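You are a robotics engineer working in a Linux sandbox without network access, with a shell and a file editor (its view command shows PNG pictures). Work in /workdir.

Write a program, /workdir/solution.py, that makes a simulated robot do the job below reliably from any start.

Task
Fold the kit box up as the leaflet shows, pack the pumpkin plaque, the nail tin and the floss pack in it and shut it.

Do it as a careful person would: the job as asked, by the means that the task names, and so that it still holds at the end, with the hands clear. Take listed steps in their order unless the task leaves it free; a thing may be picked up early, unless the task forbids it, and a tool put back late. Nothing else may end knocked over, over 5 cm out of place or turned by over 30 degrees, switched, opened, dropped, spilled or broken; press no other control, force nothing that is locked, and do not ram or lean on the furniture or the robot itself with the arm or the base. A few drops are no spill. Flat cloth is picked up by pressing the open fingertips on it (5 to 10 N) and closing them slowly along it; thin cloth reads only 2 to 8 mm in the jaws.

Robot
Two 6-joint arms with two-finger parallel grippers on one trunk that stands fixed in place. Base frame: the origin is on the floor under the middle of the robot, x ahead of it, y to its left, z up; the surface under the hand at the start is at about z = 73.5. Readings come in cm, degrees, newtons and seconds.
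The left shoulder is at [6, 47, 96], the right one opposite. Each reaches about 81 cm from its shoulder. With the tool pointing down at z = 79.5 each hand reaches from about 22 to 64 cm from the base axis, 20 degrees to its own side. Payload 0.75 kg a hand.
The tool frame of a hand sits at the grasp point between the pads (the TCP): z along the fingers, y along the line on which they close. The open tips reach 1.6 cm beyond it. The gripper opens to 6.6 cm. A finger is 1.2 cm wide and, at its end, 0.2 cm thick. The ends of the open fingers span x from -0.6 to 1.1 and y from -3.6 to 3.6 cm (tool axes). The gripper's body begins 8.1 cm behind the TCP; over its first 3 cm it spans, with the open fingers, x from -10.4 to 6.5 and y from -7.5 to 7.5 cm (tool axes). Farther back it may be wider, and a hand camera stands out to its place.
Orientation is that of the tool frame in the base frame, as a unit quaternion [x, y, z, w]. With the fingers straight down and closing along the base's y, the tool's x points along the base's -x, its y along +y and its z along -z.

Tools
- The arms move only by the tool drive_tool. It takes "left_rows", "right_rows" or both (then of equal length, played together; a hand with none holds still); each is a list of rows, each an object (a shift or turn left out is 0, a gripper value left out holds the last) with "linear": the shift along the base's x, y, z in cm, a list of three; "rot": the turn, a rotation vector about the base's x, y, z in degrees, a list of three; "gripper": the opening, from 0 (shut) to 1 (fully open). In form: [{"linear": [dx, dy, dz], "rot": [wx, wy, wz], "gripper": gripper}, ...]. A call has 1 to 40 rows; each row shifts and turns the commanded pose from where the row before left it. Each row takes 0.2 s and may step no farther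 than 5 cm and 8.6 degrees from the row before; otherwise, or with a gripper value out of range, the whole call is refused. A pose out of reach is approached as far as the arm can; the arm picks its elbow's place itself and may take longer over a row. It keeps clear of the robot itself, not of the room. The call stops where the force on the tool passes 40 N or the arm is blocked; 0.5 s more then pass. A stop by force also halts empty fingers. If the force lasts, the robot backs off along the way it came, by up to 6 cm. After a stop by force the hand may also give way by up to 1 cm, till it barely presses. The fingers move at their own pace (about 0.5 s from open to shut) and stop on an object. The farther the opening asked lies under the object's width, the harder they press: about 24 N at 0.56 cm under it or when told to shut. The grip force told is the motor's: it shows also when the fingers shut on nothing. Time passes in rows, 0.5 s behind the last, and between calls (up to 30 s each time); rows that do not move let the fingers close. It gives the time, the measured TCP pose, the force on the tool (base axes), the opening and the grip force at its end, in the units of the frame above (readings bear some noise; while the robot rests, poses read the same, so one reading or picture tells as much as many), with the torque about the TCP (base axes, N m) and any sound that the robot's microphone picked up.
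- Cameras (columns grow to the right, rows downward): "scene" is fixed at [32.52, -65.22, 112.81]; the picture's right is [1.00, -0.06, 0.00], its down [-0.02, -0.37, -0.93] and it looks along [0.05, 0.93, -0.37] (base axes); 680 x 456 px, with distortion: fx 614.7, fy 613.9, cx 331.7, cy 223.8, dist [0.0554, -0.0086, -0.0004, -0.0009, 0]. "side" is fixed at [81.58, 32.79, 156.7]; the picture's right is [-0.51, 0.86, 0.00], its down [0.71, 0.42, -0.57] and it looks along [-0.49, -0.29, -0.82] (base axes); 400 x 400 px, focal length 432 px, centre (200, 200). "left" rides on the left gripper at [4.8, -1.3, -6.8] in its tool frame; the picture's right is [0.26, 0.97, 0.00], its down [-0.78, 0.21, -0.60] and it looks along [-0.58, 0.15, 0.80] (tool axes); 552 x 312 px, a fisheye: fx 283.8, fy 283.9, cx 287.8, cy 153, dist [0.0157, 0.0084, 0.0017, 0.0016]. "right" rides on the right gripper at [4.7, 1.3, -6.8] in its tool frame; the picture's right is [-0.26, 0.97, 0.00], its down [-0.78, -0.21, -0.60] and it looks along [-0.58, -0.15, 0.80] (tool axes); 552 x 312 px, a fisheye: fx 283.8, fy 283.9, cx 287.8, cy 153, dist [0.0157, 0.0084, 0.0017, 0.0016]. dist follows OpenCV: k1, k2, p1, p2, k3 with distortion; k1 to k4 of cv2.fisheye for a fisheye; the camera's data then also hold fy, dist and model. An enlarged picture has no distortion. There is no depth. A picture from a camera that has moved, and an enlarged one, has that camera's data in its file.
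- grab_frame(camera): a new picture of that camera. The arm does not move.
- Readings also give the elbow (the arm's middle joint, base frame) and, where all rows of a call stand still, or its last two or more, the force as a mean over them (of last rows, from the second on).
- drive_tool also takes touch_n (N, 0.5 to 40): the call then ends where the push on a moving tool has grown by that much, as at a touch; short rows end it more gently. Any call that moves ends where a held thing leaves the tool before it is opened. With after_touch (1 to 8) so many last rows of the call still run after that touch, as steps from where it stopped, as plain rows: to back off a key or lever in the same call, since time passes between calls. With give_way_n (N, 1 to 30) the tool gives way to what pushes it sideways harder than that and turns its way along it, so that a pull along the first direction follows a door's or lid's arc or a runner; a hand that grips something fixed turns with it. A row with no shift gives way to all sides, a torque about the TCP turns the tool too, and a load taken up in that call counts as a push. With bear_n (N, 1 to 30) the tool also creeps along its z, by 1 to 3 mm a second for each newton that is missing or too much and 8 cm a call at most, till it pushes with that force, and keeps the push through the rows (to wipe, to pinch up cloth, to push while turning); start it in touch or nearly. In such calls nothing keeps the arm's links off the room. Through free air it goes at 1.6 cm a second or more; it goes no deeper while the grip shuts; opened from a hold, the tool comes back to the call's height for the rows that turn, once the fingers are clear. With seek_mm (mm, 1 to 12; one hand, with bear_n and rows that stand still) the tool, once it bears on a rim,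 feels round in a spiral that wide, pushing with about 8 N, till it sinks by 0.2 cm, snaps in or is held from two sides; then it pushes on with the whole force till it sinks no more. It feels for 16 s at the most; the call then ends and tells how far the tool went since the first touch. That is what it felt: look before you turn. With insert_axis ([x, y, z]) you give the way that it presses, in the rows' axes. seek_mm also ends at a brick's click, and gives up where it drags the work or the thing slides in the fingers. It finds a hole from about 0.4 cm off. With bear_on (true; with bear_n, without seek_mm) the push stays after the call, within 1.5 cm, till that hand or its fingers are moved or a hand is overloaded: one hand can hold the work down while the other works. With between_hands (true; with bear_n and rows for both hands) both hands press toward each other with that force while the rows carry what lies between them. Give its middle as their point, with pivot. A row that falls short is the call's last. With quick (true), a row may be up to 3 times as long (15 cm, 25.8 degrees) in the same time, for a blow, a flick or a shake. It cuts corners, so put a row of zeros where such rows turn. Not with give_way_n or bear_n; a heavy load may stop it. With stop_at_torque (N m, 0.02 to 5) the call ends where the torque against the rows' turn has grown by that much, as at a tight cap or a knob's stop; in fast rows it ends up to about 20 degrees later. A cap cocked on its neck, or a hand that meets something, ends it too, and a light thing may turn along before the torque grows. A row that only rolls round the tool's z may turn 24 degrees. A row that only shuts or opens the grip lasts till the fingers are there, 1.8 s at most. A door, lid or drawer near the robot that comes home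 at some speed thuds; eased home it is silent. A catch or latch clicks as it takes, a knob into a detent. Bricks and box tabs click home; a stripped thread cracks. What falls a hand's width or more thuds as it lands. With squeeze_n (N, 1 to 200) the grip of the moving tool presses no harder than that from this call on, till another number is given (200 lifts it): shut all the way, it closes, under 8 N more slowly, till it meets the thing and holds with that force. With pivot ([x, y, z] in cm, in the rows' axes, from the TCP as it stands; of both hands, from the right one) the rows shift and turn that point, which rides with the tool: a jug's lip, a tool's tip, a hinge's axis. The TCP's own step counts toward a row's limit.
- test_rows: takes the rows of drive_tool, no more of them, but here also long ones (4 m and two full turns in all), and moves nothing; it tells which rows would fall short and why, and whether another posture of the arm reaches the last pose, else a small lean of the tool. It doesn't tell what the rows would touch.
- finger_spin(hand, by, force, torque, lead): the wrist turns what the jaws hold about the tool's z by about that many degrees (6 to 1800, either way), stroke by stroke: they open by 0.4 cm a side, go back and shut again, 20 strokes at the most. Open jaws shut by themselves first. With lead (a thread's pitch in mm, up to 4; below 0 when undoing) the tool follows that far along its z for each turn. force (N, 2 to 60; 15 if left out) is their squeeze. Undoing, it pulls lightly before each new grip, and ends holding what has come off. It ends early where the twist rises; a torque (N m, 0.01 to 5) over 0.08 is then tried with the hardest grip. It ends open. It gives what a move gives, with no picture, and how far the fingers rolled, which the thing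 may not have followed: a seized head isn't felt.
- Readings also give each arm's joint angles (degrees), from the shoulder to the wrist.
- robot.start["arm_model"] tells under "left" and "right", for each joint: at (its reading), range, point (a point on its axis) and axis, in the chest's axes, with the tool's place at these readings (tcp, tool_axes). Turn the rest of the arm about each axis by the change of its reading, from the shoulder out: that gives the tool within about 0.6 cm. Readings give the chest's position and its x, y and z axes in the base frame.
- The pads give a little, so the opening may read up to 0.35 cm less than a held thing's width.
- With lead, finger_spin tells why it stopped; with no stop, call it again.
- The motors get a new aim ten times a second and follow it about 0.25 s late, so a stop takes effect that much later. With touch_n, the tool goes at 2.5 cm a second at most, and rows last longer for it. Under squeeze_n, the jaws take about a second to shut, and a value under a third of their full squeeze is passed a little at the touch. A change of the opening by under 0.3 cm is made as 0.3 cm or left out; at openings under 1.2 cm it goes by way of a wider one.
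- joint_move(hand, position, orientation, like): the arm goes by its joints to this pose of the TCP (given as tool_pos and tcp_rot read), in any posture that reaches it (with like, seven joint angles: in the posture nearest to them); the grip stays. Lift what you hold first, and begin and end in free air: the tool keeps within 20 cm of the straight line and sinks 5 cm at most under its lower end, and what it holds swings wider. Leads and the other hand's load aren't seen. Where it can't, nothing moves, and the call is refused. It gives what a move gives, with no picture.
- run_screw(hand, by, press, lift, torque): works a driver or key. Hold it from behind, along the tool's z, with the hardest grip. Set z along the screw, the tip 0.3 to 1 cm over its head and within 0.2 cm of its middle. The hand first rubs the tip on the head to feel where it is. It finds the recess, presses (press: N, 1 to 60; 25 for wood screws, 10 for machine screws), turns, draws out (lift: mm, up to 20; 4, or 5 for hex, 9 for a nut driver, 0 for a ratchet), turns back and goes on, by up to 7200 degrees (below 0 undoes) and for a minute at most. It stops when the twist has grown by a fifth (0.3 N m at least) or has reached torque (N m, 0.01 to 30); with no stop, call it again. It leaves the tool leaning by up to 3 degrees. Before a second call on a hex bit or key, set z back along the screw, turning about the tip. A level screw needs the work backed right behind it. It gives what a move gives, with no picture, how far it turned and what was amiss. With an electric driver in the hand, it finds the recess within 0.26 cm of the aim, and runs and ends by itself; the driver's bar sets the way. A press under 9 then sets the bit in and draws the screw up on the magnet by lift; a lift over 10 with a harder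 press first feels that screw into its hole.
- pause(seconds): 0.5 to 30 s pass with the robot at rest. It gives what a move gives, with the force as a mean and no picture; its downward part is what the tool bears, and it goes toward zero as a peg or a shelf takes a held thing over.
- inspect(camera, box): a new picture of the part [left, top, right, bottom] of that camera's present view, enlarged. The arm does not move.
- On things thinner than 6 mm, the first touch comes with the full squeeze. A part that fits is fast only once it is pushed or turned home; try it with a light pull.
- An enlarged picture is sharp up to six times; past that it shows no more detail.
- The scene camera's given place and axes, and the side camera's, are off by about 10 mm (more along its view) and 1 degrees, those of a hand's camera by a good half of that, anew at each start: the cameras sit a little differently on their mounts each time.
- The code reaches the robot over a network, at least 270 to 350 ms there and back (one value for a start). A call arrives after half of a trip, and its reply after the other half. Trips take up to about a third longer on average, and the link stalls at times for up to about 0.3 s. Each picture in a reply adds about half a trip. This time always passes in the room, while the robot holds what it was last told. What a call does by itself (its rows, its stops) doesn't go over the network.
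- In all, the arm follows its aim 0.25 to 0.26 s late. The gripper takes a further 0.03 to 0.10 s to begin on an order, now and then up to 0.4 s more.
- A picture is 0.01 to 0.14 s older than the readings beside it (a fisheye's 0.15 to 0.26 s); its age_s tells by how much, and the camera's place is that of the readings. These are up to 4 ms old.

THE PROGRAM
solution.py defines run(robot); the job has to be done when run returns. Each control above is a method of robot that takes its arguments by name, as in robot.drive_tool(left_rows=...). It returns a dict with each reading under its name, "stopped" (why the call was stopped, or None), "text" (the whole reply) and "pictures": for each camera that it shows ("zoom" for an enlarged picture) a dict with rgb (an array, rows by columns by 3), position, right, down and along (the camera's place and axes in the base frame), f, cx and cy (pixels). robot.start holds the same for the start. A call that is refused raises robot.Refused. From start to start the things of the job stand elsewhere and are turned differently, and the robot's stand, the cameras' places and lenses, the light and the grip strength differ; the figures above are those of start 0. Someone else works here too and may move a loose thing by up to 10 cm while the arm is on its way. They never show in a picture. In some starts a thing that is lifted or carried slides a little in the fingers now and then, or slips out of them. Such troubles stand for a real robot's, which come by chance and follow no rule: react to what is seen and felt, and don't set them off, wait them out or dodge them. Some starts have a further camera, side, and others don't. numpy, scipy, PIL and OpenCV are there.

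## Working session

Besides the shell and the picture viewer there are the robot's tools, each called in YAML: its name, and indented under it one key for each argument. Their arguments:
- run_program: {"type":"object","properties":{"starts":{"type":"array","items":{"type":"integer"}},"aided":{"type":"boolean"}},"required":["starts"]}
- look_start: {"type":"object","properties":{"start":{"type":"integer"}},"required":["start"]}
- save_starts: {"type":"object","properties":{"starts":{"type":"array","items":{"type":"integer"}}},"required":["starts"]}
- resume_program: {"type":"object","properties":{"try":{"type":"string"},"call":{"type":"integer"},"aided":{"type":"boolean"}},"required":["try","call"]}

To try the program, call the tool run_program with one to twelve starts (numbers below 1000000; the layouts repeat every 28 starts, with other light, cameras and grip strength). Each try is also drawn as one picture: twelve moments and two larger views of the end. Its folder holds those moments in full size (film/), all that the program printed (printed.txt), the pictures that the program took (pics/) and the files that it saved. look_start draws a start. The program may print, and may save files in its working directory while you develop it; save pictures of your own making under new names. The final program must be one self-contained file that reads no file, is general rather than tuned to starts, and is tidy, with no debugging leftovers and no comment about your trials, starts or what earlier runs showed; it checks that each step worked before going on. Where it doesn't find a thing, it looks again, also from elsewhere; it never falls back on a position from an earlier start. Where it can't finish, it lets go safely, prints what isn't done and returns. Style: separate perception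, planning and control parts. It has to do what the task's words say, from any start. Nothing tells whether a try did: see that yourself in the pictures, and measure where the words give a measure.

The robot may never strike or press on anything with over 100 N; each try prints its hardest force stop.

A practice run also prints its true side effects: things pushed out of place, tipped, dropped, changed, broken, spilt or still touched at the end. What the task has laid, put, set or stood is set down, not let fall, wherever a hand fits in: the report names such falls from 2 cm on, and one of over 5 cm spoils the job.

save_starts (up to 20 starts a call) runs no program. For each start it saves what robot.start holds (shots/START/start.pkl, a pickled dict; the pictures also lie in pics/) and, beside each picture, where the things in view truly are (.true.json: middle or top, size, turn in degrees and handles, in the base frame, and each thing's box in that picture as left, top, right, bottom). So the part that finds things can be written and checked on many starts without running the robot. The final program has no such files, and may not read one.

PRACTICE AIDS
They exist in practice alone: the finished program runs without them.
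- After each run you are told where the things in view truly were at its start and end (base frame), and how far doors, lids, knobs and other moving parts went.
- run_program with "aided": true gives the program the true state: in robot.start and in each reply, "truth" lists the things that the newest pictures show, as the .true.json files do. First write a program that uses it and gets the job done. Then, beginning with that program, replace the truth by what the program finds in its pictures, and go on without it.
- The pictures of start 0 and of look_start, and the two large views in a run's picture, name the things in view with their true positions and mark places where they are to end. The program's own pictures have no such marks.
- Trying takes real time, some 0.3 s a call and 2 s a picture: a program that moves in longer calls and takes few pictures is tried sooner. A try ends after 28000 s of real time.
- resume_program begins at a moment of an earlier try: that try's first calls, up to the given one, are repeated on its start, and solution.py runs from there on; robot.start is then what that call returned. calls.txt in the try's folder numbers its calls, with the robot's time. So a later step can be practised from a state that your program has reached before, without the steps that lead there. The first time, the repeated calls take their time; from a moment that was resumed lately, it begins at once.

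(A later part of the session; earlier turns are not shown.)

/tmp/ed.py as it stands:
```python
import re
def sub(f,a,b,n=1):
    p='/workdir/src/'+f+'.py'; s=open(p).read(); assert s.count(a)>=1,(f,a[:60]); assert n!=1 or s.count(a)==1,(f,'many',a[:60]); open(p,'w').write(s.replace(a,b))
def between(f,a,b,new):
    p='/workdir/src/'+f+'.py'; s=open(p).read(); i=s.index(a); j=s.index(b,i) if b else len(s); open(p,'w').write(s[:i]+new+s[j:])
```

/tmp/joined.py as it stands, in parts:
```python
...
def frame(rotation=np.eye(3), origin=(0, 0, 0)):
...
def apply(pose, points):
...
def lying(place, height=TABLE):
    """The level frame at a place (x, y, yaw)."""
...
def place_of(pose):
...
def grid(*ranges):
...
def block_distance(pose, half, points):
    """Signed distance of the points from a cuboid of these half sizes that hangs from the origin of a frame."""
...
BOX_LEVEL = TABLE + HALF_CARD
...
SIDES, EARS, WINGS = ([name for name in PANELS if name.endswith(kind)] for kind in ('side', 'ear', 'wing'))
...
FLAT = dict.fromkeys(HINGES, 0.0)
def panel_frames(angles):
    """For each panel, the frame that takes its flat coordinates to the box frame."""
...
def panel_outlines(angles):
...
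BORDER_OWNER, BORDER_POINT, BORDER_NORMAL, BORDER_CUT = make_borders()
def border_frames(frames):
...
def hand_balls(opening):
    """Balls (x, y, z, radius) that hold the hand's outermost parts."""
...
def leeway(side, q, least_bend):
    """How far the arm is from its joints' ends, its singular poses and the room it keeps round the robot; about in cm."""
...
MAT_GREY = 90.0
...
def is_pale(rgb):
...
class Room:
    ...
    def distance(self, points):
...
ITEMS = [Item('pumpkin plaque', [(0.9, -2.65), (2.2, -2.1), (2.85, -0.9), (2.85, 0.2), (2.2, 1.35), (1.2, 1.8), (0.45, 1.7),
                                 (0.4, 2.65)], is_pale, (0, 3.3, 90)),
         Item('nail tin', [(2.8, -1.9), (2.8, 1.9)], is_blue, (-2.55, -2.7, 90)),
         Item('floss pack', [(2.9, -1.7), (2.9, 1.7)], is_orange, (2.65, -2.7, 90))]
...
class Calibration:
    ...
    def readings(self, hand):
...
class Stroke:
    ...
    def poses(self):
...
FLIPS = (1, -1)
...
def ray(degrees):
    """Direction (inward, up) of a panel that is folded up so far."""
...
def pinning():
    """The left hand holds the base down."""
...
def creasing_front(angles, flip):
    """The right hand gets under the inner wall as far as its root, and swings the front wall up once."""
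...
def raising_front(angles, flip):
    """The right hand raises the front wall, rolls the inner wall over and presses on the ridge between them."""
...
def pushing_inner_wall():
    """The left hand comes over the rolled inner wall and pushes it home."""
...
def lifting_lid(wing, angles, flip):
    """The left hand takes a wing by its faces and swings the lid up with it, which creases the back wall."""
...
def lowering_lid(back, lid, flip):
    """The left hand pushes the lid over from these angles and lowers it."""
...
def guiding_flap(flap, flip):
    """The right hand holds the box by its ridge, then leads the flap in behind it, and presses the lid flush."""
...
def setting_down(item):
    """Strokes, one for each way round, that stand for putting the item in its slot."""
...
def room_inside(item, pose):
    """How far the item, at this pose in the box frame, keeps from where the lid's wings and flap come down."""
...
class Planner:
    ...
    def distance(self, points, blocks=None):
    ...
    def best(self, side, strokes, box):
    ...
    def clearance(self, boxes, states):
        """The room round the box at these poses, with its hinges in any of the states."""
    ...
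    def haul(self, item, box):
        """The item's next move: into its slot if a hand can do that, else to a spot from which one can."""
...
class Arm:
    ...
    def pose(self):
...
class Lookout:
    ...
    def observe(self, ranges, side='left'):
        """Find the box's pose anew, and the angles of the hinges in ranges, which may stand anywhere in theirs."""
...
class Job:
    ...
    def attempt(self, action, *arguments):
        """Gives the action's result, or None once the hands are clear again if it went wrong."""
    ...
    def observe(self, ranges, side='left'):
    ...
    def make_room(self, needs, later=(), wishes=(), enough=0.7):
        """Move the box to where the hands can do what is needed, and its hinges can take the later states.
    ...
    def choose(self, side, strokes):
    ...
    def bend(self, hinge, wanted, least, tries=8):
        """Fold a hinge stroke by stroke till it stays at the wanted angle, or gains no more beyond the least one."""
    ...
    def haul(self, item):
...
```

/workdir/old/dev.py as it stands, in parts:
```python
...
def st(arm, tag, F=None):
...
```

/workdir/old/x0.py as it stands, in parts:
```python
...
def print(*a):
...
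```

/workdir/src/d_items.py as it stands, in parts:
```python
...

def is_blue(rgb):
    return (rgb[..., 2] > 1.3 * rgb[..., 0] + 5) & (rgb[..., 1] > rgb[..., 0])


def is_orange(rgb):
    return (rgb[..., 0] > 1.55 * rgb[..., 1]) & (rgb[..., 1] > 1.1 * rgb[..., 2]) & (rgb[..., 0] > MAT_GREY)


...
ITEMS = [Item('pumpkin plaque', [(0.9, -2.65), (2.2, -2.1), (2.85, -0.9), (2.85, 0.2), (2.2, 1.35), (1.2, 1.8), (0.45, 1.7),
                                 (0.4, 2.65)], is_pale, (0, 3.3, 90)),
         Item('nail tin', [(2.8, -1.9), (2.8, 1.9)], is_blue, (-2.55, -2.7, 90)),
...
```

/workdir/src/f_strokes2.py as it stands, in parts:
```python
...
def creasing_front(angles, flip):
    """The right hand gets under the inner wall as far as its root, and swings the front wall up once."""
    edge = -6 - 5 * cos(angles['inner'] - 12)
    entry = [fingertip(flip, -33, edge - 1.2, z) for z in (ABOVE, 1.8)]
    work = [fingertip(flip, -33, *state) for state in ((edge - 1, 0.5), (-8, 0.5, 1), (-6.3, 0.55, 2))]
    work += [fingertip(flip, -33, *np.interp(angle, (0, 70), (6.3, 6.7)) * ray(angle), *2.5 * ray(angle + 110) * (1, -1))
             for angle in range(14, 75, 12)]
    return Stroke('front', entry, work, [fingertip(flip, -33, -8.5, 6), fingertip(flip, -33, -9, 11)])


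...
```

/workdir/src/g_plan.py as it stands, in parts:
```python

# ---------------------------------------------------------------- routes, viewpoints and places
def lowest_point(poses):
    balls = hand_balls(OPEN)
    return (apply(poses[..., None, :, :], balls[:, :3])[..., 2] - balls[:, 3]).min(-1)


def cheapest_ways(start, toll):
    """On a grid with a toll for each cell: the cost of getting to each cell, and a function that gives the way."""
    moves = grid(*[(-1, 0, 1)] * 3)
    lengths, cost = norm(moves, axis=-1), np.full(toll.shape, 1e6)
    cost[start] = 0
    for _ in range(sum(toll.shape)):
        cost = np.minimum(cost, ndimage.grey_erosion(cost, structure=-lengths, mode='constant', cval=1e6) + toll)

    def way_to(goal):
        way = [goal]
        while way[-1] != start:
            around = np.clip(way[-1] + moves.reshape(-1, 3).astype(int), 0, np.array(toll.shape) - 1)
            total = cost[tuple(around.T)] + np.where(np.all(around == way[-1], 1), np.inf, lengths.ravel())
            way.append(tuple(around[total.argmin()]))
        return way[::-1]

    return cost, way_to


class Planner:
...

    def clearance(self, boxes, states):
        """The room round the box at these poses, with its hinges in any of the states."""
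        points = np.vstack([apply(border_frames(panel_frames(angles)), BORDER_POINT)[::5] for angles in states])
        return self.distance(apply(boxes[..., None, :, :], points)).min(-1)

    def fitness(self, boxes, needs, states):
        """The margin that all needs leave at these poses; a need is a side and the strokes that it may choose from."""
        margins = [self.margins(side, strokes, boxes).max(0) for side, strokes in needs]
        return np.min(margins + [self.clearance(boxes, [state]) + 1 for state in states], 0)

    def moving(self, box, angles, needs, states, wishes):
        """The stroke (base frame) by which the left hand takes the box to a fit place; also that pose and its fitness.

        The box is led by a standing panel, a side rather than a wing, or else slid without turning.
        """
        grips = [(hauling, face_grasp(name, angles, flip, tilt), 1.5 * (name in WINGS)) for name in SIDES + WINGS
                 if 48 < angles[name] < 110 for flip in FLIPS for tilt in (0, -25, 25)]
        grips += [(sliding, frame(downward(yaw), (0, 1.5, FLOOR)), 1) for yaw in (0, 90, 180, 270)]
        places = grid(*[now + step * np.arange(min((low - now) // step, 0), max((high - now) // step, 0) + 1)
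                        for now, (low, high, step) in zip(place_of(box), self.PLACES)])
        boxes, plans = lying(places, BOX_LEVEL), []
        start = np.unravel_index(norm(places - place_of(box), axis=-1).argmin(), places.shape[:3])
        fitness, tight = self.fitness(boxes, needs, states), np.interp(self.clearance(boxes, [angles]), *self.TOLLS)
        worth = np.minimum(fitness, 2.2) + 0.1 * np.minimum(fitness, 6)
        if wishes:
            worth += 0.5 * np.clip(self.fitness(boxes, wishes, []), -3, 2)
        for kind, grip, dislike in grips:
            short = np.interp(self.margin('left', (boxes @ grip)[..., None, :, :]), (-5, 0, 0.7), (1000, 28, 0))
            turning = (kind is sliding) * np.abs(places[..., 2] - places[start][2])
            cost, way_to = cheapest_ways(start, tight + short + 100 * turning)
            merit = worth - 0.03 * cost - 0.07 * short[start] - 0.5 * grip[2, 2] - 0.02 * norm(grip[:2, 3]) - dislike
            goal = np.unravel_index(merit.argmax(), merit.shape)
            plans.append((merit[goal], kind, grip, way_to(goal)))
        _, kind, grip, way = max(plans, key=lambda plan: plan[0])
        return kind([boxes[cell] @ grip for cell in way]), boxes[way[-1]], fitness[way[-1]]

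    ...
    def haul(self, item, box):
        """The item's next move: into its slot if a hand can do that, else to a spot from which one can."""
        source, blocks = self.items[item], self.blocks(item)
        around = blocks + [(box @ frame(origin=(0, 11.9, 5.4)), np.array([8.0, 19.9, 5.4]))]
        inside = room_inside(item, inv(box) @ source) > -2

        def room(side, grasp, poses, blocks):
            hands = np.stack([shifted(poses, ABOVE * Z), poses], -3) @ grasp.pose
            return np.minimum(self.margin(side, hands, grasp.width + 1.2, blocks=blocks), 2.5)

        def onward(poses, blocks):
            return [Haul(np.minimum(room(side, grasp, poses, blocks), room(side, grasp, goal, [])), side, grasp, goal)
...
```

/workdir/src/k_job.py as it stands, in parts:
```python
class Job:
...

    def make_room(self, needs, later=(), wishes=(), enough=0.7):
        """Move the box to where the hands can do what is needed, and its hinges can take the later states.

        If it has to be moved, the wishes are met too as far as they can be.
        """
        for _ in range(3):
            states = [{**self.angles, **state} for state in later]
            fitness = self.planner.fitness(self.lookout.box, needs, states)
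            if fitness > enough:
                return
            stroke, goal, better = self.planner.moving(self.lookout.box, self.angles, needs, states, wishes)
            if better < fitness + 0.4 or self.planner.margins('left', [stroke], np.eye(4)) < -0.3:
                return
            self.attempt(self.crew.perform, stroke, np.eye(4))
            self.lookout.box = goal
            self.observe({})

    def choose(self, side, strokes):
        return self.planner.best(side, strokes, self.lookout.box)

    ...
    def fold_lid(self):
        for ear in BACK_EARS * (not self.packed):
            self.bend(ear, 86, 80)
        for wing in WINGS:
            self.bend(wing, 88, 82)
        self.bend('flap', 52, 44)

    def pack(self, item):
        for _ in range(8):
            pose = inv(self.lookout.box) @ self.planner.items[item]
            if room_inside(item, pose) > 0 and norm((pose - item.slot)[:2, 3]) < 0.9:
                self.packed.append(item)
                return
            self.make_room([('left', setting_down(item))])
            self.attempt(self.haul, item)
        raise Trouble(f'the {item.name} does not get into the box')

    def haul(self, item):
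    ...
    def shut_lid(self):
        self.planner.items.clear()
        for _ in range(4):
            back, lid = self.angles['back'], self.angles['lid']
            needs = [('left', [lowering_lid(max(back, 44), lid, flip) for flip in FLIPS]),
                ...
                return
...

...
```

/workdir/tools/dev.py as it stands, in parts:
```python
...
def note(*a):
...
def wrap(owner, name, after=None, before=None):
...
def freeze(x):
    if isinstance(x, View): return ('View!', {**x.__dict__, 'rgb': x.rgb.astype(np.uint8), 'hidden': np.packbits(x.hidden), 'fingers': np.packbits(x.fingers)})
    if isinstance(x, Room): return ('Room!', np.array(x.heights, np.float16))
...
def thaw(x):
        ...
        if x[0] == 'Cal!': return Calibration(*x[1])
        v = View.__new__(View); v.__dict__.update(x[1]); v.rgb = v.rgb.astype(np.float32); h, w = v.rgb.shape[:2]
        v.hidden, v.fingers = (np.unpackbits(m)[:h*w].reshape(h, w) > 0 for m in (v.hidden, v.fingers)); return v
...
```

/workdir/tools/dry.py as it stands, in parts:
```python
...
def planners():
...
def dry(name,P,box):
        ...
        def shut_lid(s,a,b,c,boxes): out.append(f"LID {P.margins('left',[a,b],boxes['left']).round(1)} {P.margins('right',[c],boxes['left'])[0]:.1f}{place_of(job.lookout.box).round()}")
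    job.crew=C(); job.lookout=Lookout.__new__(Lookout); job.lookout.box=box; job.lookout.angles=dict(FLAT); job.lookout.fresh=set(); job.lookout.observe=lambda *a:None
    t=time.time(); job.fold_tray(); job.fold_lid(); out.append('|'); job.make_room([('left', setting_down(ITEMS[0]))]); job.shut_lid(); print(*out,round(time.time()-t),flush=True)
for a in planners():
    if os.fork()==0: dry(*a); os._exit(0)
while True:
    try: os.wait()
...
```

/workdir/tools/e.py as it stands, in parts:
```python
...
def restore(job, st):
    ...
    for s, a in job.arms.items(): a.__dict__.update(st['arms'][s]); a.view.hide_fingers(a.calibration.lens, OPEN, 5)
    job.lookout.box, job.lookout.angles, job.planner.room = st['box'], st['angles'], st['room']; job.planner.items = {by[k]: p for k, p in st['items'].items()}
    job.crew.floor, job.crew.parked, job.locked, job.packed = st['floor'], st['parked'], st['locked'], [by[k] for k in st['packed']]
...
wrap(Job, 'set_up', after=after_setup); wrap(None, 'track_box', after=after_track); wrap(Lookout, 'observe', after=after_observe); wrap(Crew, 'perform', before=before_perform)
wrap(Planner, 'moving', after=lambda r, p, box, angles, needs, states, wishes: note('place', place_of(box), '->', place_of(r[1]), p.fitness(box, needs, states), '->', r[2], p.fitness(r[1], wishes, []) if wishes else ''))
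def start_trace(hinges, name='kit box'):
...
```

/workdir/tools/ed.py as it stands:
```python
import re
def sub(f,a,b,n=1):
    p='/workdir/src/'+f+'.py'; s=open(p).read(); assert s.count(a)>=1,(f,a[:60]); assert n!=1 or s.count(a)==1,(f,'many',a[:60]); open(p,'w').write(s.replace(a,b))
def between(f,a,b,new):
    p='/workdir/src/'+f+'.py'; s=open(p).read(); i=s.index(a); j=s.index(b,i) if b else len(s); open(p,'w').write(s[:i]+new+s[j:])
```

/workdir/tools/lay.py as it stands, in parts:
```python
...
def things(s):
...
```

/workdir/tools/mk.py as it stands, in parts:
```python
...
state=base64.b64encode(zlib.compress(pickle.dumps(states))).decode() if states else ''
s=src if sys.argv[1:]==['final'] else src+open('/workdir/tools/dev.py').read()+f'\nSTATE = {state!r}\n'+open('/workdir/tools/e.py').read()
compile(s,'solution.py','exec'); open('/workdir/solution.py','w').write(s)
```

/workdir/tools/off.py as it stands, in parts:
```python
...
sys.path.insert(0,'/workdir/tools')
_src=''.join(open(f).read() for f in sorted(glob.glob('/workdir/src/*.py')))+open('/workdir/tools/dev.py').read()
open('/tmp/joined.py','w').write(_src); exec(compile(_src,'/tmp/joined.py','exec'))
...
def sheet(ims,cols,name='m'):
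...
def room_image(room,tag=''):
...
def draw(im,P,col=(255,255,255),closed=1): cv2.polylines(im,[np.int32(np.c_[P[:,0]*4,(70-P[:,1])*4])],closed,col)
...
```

```bash
cd /workdir && cat > /tmp/ed3.py <<'E'
from ed import *
sub('d_items','''def is_blue(rgb):''','''def is_ivory(rgb):
    red, green, blue = np.moveaxis(rgb, -1, 0)
    return is_pale(rgb) | (red > 1.1 * MAT_GREY) & (green > 0.9 * red) & (blue > 0.72 * red) & (blue < 0.9 * red)


def is_blue(rgb):''')
sub('d_items','''    return (rgb[..., 0] > 1.55 * rgb[..., 1]) & (rgb[..., 1] > 1.1 * rgb[..., 2]) & (rgb[..., 0] > MAT_GREY)''','''    red, green, blue = np.moveaxis(rgb, -1, 0)
    return (red > 1.42 * green) & (red > 2.3 * blue) & (green > 1.1 * blue) & (red > 1.1 * MAT_GREY)''')
sub('d_items','(0.4, 2.65)], is_pale,','(0.4, 2.65)], is_ivory,')
sub('f_strokes2','(-8, 0.5, 1), (-6.3, 0.55, 2))]','(-8, 0.5, 1), (-6.5, 0.55, 1.5))]')
sub('f_strokes2','''*np.interp(angle, (0, 70), (6.3, 6.7)) * ray(angle), *2.5 * ray(angle + 110) * (1, -1))
             for angle in range(14, 75, 12)]''','''*6.6 * ray(angle), *2 * ray(angle + 100) * (1, -1)) for angle in range(16, 83, 11)]''')
sub('k_job','''        for wing in WINGS:
            self.bend(wing, 88, 82)
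''','''        for wanted, least in ((30, 30), (89, 85)):
            for wing in WINGS:
                self.bend(wing, wanted, least)
''')
sub('k_job','''                self.packed.append(item)
                return
            self.make_room([('left', setting_down(item))])
''','''                self.packed.append(item)
                del self.planner.items[item]
                return
            if room_inside(item, pose) < -2:
                self.make_room([('left', setting_down(item))], wishes=[('left', setting_down(other)) for other in ITEMS], berth=8)
''')
sub('k_job','        for _ in range(8):\n            pose =','        for _ in range(10):\n            pose =')
sub('k_job','        self.planner.items.clear()\n','')
between('k_job','    def make_room(','    def choose(','''    def make_room(self, needs, later=(), wishes=(), berth=0, enough=0.7):
        """Move the box to where the hands can do what is needed, and its hinges can take the later states.

        If it has to be moved, the wishes are met too as far as they can be. It keeps so wide a berth of the items.
        """
        for _ in range(3):
            demands = Demands(needs, [{**self.angles, **state} for state in later], berth)
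            fitness = self.planner.fitness(self.lookout.box, demands)
            if fitness > enough:
                return
            stroke, goal, better = self.planner.moving(self.lookout.box, self.angles, demands, Demands(wishes or needs))
            if better < fitness + 0.4 or self.planner.margins('left', [stroke], np.eye(4)) < -0.3:
                return
            self.attempt(self.crew.perform, stroke, np.eye(4))
            self.lookout.box = goal
            self.observe({})

''')
between('g_plan','    def fitness(','        """The stroke (base frame)','''    def fitness(self, boxes, demands):
        """The least margin with which the demands are met at these poses of the box."""
        margins = [self.margins(side, strokes, boxes).max(0) for side, strokes in demands.needs]
        margins += [self.clearance(boxes, state) + 1 for state in demands.states]
        if demands.berth:
            margins += [block_distance(*bulk_of(boxes), pose[:3, 3]) - demands.berth + 2 for pose in self.items.values()]
        return np.min(margins, 0)

    def moving(self, box, angles, demands, wishes):
''')
between('g_plan','    def clearance(','    def fitness(','''    def clearance(self, boxes, angles):
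        """The room round the box at these poses."""
        points = apply(border_frames(panel_frames(angles)), BORDER_POINT)[::5]
        return self.distance(apply(boxes[..., None, :, :], points)).min(-1)

''')
between('g_plan','        fitness, tight =','        for kind, grip, dislike','''        fitness, tight = self.fitness(boxes, demands), np.interp(self.clearance(boxes, angles), *self.TOLLS)
        worth = np.minimum(fitness, 2.2) + 0.1 * np.minimum(fitness, 6) + 0.5 * np.clip(self.fitness(boxes, wishes), -3, 2)
''')
sub('g_plan','''        around = blocks + [(box @ frame(origin=(0, 11.9, 5.4)), np.array([8.0, 19.9, 5.4]))]''','''        around = blocks + [bulk_of(box)]''')
sub('g_plan','''def cheapest_ways(''','''def bulk_of(boxes):
    """The block that the open box fills."""
    return boxes @ frame(origin=(0, 11.9, 5.4)), np.array([8.0, 19.9, 5.4])


def cheapest_ways(''')
sub('g_plan','''# ---------------------------------------------------------------- routes, viewpoints and places
''','''# ---------------------------------------------------------------- routes, viewpoints and places
# What a place of the box must allow: for each need (a side and strokes) one of its strokes, the hinges in each of
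# the states, and so much room from the items' middles.
Demands = namedtuple('Demands', 'needs states berth', defaults=((), 0))


''')
p='/workdir/tools/e.py'; s=open(p).read()
i=s.index("wrap(Planner, 'moving'"); j=s.index('\n',i)
s=s[:i]+"wrap(Planner, 'moving', after=lambda r, p, box, angles, demands, wishes: note('place', place_of(box), '->', place_of(r[1]), p.fitness(box, demands), '->', r[2], p.fitness(r[1], wishes)))"+s[j:]
s=s.replace("job.planner.items = {by[k]: p for k, p in st['items'].items()}","job.planner.items = {by[k]: p for k, p in st['items'].items() if k not in st['packed']}")
open(p,'w').write(s)
p='/workdir/tools/dev.py'; s=open(p).read()
s=s.replace("'rgb': x.rgb.astype(np.uint8),","'rgb': np.uint8(np.clip(x.rgb / 1.5, 0, 255).round()), 'gain': 1.5,").replace("v.rgb = v.rgb.astype(np.float32);","v.rgb = v.rgb.astype(np.float32) * v.__dict__.pop('gain', 1);")
open(p,'w').write(s)
p='/workdir/tools/dry.py'; s=open(p).read()
s=s.replace("job.make_room([('left', setting_down(ITEMS[0]))]); job.shut_lid()","job.make_room([('left', setting_down(ITEMS[0]))], wishes=[('left', setting_down(o)) for o in ITEMS], berth=8); out.append('HAUL '+' '.join(f'{P.haul(i,job.lookout.box).margin:.1f}' for i in P.items)+str(place_of(job.lookout.box).round())); P.items.clear(); job.shut_lid()")
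s=s.replace("for a in planners():\n","for a in planners():\n    if sys.argv[2:] and a[0][5:] not in sys.argv[2:]: continue\n")
open(p,'w').write(s)
E
PYTHONPATH=tools python3 /tmp/ed3.py && cat > /tmp/v.py <<'E'
exec(open('/workdir/tools/dry.py').read().split('def dry')[0])
for name,P,box in planners():
    if name!='start13': continue
    places=grid(np.arange(24,52,1.5),np.arange(-6,36,2),np.arange(-40,90,8)); B=lying(places,BOX_LEVEL)
    A={**FLAT,**dict.fromkeys(SIDES+EARS,86),'inner':30}
    def top(f,c,tag):
        f=np.where(c>.5,f,-9); o=np.argsort(-f.ravel())[:5]; print(tag,[(places.reshape(-1,3)[i].tolist(),round(f.ravel()[i],1)) for i in o])
    C={**A,'front':32,'inner':45}
    n=[('left',[pinning()]),('left',[pushing_inner_wall()]),('right',[raising_front(C,f) for f in FLIPS]),('right',[creasing_front(A,f) for f in FLIPS])]
    c=P.clearance(B,A); top(P.fitness(B,Demands(n)),c,'front'); top(P.fitness(B,Demands(n)),c+9,'front any')
    it=P.items; P.items={}; top(P.fitness(B,Demands(n)),P.clearance(B,A),'front no items')
    A={**A,'front':90,'top':90,'inner':90,'flap':60,**dict.fromkeys(WINGS,95)}
    n=[('left',[lowering_lid(44,0,f) for f in FLIPS]),('right',[guiding_flap(60,f) for f in FLIPS]),('left',[lifting_lid(w,A,f) for w in WINGS for f in FLIPS])]
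    c=P.clearance(B,A); top(P.fitness(B,Demands(n,[{**A,'back':a} for a in (12,25,45,90)])),c,'lid')
    for k in range(3): top(P.fitness(B,Demands(n[k:k+1])),c,'lid%d'%k)
    im=room_image(P.room)
    for i,p in it.items(): draw(im,apply(p,i.top))
    for o in panel_outlines(A): draw(im,apply(lying((30,7,14)),o))
    sheet([im],1)
E
tools/py /tmp/v.py
```

```text
front [([28.5, 16.0, 16.0], np.float64(-2.9)), ([36.0, 14.0, 32.0], np.float64(-2.9)), ([33.0, 16.0, 32.0], np.float64(-3.5)), ([30.0, 18.0, 24.0], np.float64(-3.5)), ([34.5, 16.0, 32.0], np.float64(-3.6))]
front any [([39.0, 16.0, 0.0], np.float64(1.8)), ([40.5, 14.0, 0.0], np.float64(1.5)), ([36.0, 18.0, 0.0], np.float64(1.1)), ([37.5, 16.0, 0.0], np.float64(1.1)), ([39.0, 14.0, 0.0], np.float64(0.9))]
front no items [([33.0, 10.0, 8.0], np.float64(-0.5)), ([31.5, 10.0, 8.0], np.float64(-0.7)), ([33.0, 8.0, 8.0], np.float64(-0.7)), ([31.5, 12.0, 8.0], np.float64(-0.9)), ([34.5, 8.0, 0.0], np.float64(-0.9))]
lid [([31.5, 6.0, 16.0], np.float64(-2.4)), ([36.0, -2.0, -40.0], np.float64(-2.4)), ([33.0, 6.0, 16.0], np.float64(-2.8)), ([42.0, 10.0, 24.0], np.float64(-2.8)), ([31.5, 8.0, 16.0], np.float64(-2.9))]
lid0 [([33.0, -6.0, 0.0], np.float64(-0.0)), ([34.5, -2.0, 8.0], np.float64(-0.5)), ([34.5, -6.0, 0.0], np.float64(-0.6)), ([34.5, -4.0, 8.0], np.float64(-0.6)), ([34.5, -6.0, 8.0], np.float64(-0.7))]
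lid1 [([31.5, 10.0, 16.0], np.float64(5.6)), ([33.0, 8.0, 16.0], np.float64(5.2)), ([33.0, 10.0, 16.0], np.float64(5.2)), ([31.5, 12.0, 16.0], np.float64(5.0)), ([31.5, 8.0, 16.0], np.float64(5.0))]
lid2 [([33.0, 4.0, -40.0], np.float64(0.1)), ([33.0, 4.0, 0.0], np.float64(0.1)), ([31.5, 4.0, -40.0], np.float64(0.0)), ([30.0, 4.0, -40.0], np.float64(0.0)), ([39.0, 10.0, 16.0], np.float64(-0.3))]
```

View /workdir/pics/m.png

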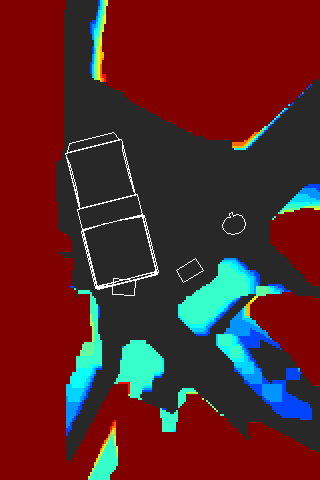

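```bash
cd /workdir && cat > tools/why.py <<'E'
def why(P,side,stroke,box):
    poses=box@stroke.poses(); q=P.arms[side].calibration.readings(poses); balls=hand_balls(stroke.opening)
    c=P.distance(apply(poses[...,None,:,:],balls[:,:3]))-balls[:,3]
    j=np.minimum(q-(-170,-100,26,-160,20,-170),(170,68,172,160,122,170)-q)/4; L=leeway(side,q,20)
    n,b=np.unravel_index(c.argmin(),c.shape); m,k=np.unravel_index(j.argmin(),j.shape)
    return f"clear {c.min():.1f}(p{n} b{b}) joint {j.min():.1f}(p{m} q{k+1}) body {L.min():.1f}"
E
cat > /tmp/v.py <<'E'
exec(open('/workdir/tools/dry.py').read().split('def dry')[0]); exec(open('/workdir/tools/why.py').read())
for name,P,box in planners():
    if name!='start13': continue
    A={**FLAT,**dict.fromkeys(SIDES+EARS,86),'inner':30}; C={**A,'front':32,'inner':45}; P.items={}
    L={**A,'front':90,'top':90,'inner':90,'flap':60,**dict.fromkeys(WINGS,95)}
    n=dict(pin=('left',[pinning()]),push=('left',[pushing_inner_wall()]),rais=('right',[raising_front(C,f) for f in FLIPS]),crea=('right',[creasing_front(A,f) for f in FLIPS]),
      lower=('left',[lowering_lid(44,0,f) for f in FLIPS]),guide=('right',[guiding_flap(60,f) for f in FLIPS]),lift=('left',[lifting_lid(w,L,f) for w in WINGS for f in FLIPS]))
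    for pl in ((33,10,8),(35,4,8),(37,8,20),(42,10,32)):
        B=lying(pl,BOX_LEVEL); print(pl,'clear',P.clearance(B,A).round(1),P.clearance(B,C).round(1),P.clearance(B,L).round(1))
        for k,(s,st) in n.items(): print('  ',k,why(P,s,P.best(s,st,B),B))
E
tools/py /tmp/v.py
```

```text
(33, 10, 8) clear 2.0 2.1 3.2
   pin clear 7.7(p1 b8) joint -0.2(p1 q5) body -0.2
   push clear 8.1(p0 b6) joint -0.5(p7 q5) body -0.5
   rais clear 0.5(p1 b8) joint 4.1(p4 q5) body 4.1
   crea clear -0.3(p1 b6) joint 3.1(p2 q5) body 3.1
   lower clear -6.0(p1 b14) joint 1.0(p6 q5) body -2.5
   guide clear 5.9(p1 b12) joint 4.0(p3 q5) body 4.0
   lift clear -0.4(p0 b14) joint 1.1(p1 q6) body -2.3
(35, 4, 8) clear -0.5 -0.5 3.2
   pin clear 9.7(p1 b8) joint 1.3(p1 q5) body 1.3
   push clear 6.3(p7 b1) joint -0.5(p6 q5) body -0.5
   rais clear -0.5(p0 b14) joint 5.0(p4 q5) body 5.0
   crea clear -2.5(p1 b4) joint 3.6(p2 q5) body 3.6
   lower clear -5.6(p0 b14) joint 0.4(p7 q5) body 0.4
   guide clear 2.1(p3 b8) joint 5.0(p3 q5) body 5.0
   lift clear 1.4(p5 b9) joint -1.9(p5 q5) body -1.9
(37, 8, 20) clear -2.5 1.6 4.5
   pin clear 11.2(p1 b8) joint -0.1(p1 q5) body -0.1
   push clear 8.1(p7 b1) joint -2.1(p7 q5) body -2.1
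   rais clear 0.5(p7 b8) joint 3.6(p7 q2) body 3.6
   crea clear -0.4(p2 b4) joint 4.4(p2 q2) body 4.4
   lower clear -4.4(p0 b10) joint -1.0(p6 q5) body -1.0
   guide clear 2.0(p3 b8) joint 4.0(p3 q2) body 4.0
   lift clear -0.6(p1 b6) joint -1.4(p5 q5) body -2.9
(42, 10, 32) clear -2.5 -1.0 4.2
   pin clear 12.6(p1 b3) joint 0.0(p1 q5) body 0.0
   push clear 6.3(p6 b1) joint -3.2(p4 q5) body -3.2
   rais clear -3.6(p0 b10) joint -3.9(p7 q2) body -3.9
   crea clear -4.6(p1 b10) joint -3.6(p5 q3) body -3.6
   lower clear -2.1(p0 b10) joint -2.4(p5 q5) body -2.4
   guide clear 1.5(p3 b9) joint -3.6(p0 q3) body -3.6
   lift clear -2.5(p0 b9) joint -3.8(p5 q5) body -3.8
```

```bash
cd /workdir && cat tools/lay.py | head -40; ls shots | tr '\n' ' '
```

```text
import json,glob,pickle,numpy as np,cv2,sys
def proj(p,P):
    R=np.array([p['right'],p['down'],p['along']]); c=(P-np.array(p['position']))@R.T; z=np.maximum(c[...,2:],1e-3); xy=c[...,:2]/z
    r2=(xy**2).sum(-1,keepdims=True); k=list(p.get('dist',[0,0]))
    return xy*(1+k[0]*np.minimum(r2,1)+k[1]*np.minimum(r2,1)**2)*p['f']+[p['cx'],p['cy']]
def things(s):
    T={}
    for f in glob.glob(f'/workdir/shots/{s}/pics/*.true.json'):
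        for t in json.load(open(f))['things']:
            if 'centre' in t: T[t['name'],tuple(t['centre'])]=t
    return list(T.values())
if __name__=='__main__':
  tiles=[]; k=3.4
  for s in range(28):
    d=pickle.load(open(f'shots/{s}/start.pkl','rb'))
    Xg,Yg=np.meshgrid(10+np.arange(240)/k,72-np.arange(370)/k); P=np.stack([Xg,Yg,Xg*0+73.5],-1); im=np.zeros((370,240,3),np.uint8)
    for c in('scene','side'):
        if c not in d['pictures']: continue
        p=d['pictures'][c]; rgb=np.asarray(p['rgb']); uv=proj(p,P).astype(np.float32); w=cv2.remap(rgb,uv[...,0],uv[...,1],cv2.INTER_LINEAR)
        m=(uv>0).all(-1)&(uv<rgb.shape[1::-1]).all(-1)
        if c=='scene' or not (im.any(-1).mean()>.75): im[m]=w[m]
    im=im[...,::-1].copy(); px=lambda P:np.int32(np.c_[(P[:,0]-10)*k,(72-P[:,1])*k])
    for y in(0,20,40,60): cv2.polylines(im,[px(np.array([[10,y],[85,y]]))],0,(0,220,220))
    for x in(17,40,60): cv2.polylines(im,[px(np.array([[x,72],[x,-50]]))],0,(0,220,220))
    for t in things(s):
        n=t['name']; c=t['centre']
        if n=='string pin' or 'size' not in t: continue
        a=np.radians(t.get('yaw',0)); R=np.array([[np.cos(a),-np.sin(a)],[np.sin(a),np.cos(a)]]); w,h=np.array(t['size'][:2])/2
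        P=np.array([[-w,-h],[w,-h],[w,h],[-w,h]])
        col=(0,0,255) if n in('nail tin','floss pack','pumpkin plaque') else (255,0,0)
        if n=='kit box': P=np.array([[-7,-19],[7,-19],[7.5,-13],[13,-13],[13,13],[11.7,25],[6,31.6],[-6,31.6],[-11.7,25],[-13,13],[-13,-13],[-7.5,-13]]); col=(0,120,200)
        cv2.polylines(im,[px(P@R.T+c[:2])],1,col)
    cv2.putText(im,str(s),(2,15),0,.5,(0,255,0)); tiles.append(im)
  cv2.imwrite('pics/m.png',np.vstack([np.hstack(tiles[i:i+7]) for i in range(0,28,7)]))
0 1 10 11 12 13 14 15 16 17 18 19 2 20 21 22 23 24 25 26 27 3 4 5 6 7 8 9 
```

```bash
cd /workdir && sed -e 's/for s in range(28):/for s in (6,8,13,15,10,24):/' -e 's/k=3.4/k=3.4/' -e "s/for i in range(0,28,7)/for i in (0,)/" tools/lay.py > /tmp/lay2.py && python3 /tmp/lay2.py && python3 - <<'E'
import sys; sys.path.insert(0,'/workdir/tools')
from lay import things
for s in (6,8,13,15):
    print(s,[(t['name'][:8],[round(v) for v in t['centre'][:2]],round(t.get('yaw',0))) for t in things(s) if t['name'] in('kit box','leaflet','pin holder','nail tin','floss pack','pumpkin plaque')])
E
```

```text
6 [('kit box', [34, 17], 38), ('pumpkin ', [58, 4], 91), ('nail tin', [44, -14], 2), ('floss pa', [49, -4], 42)]
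8 [('kit box', [29, 9], 44), ('pumpkin ', [58, 11], 109), ('nail tin', [44, -14], -138), ('floss pa', [52, -8], 74)]
13 [('kit box', [33, 23], 54), ('pumpkin ', [59, 14], 17), ('nail tin', [32, -2], 175), ('floss pa', [48, 2], 32), ('leaflet', [46, 48], -29)]
15 [('kit box', [33, 15], 72), ('pumpkin ', [59, 7], 4), ('nail tin', [40, -11], 42), ('floss pa', [52, -5], -84), ('leaflet', [58, 38], -35)]
```

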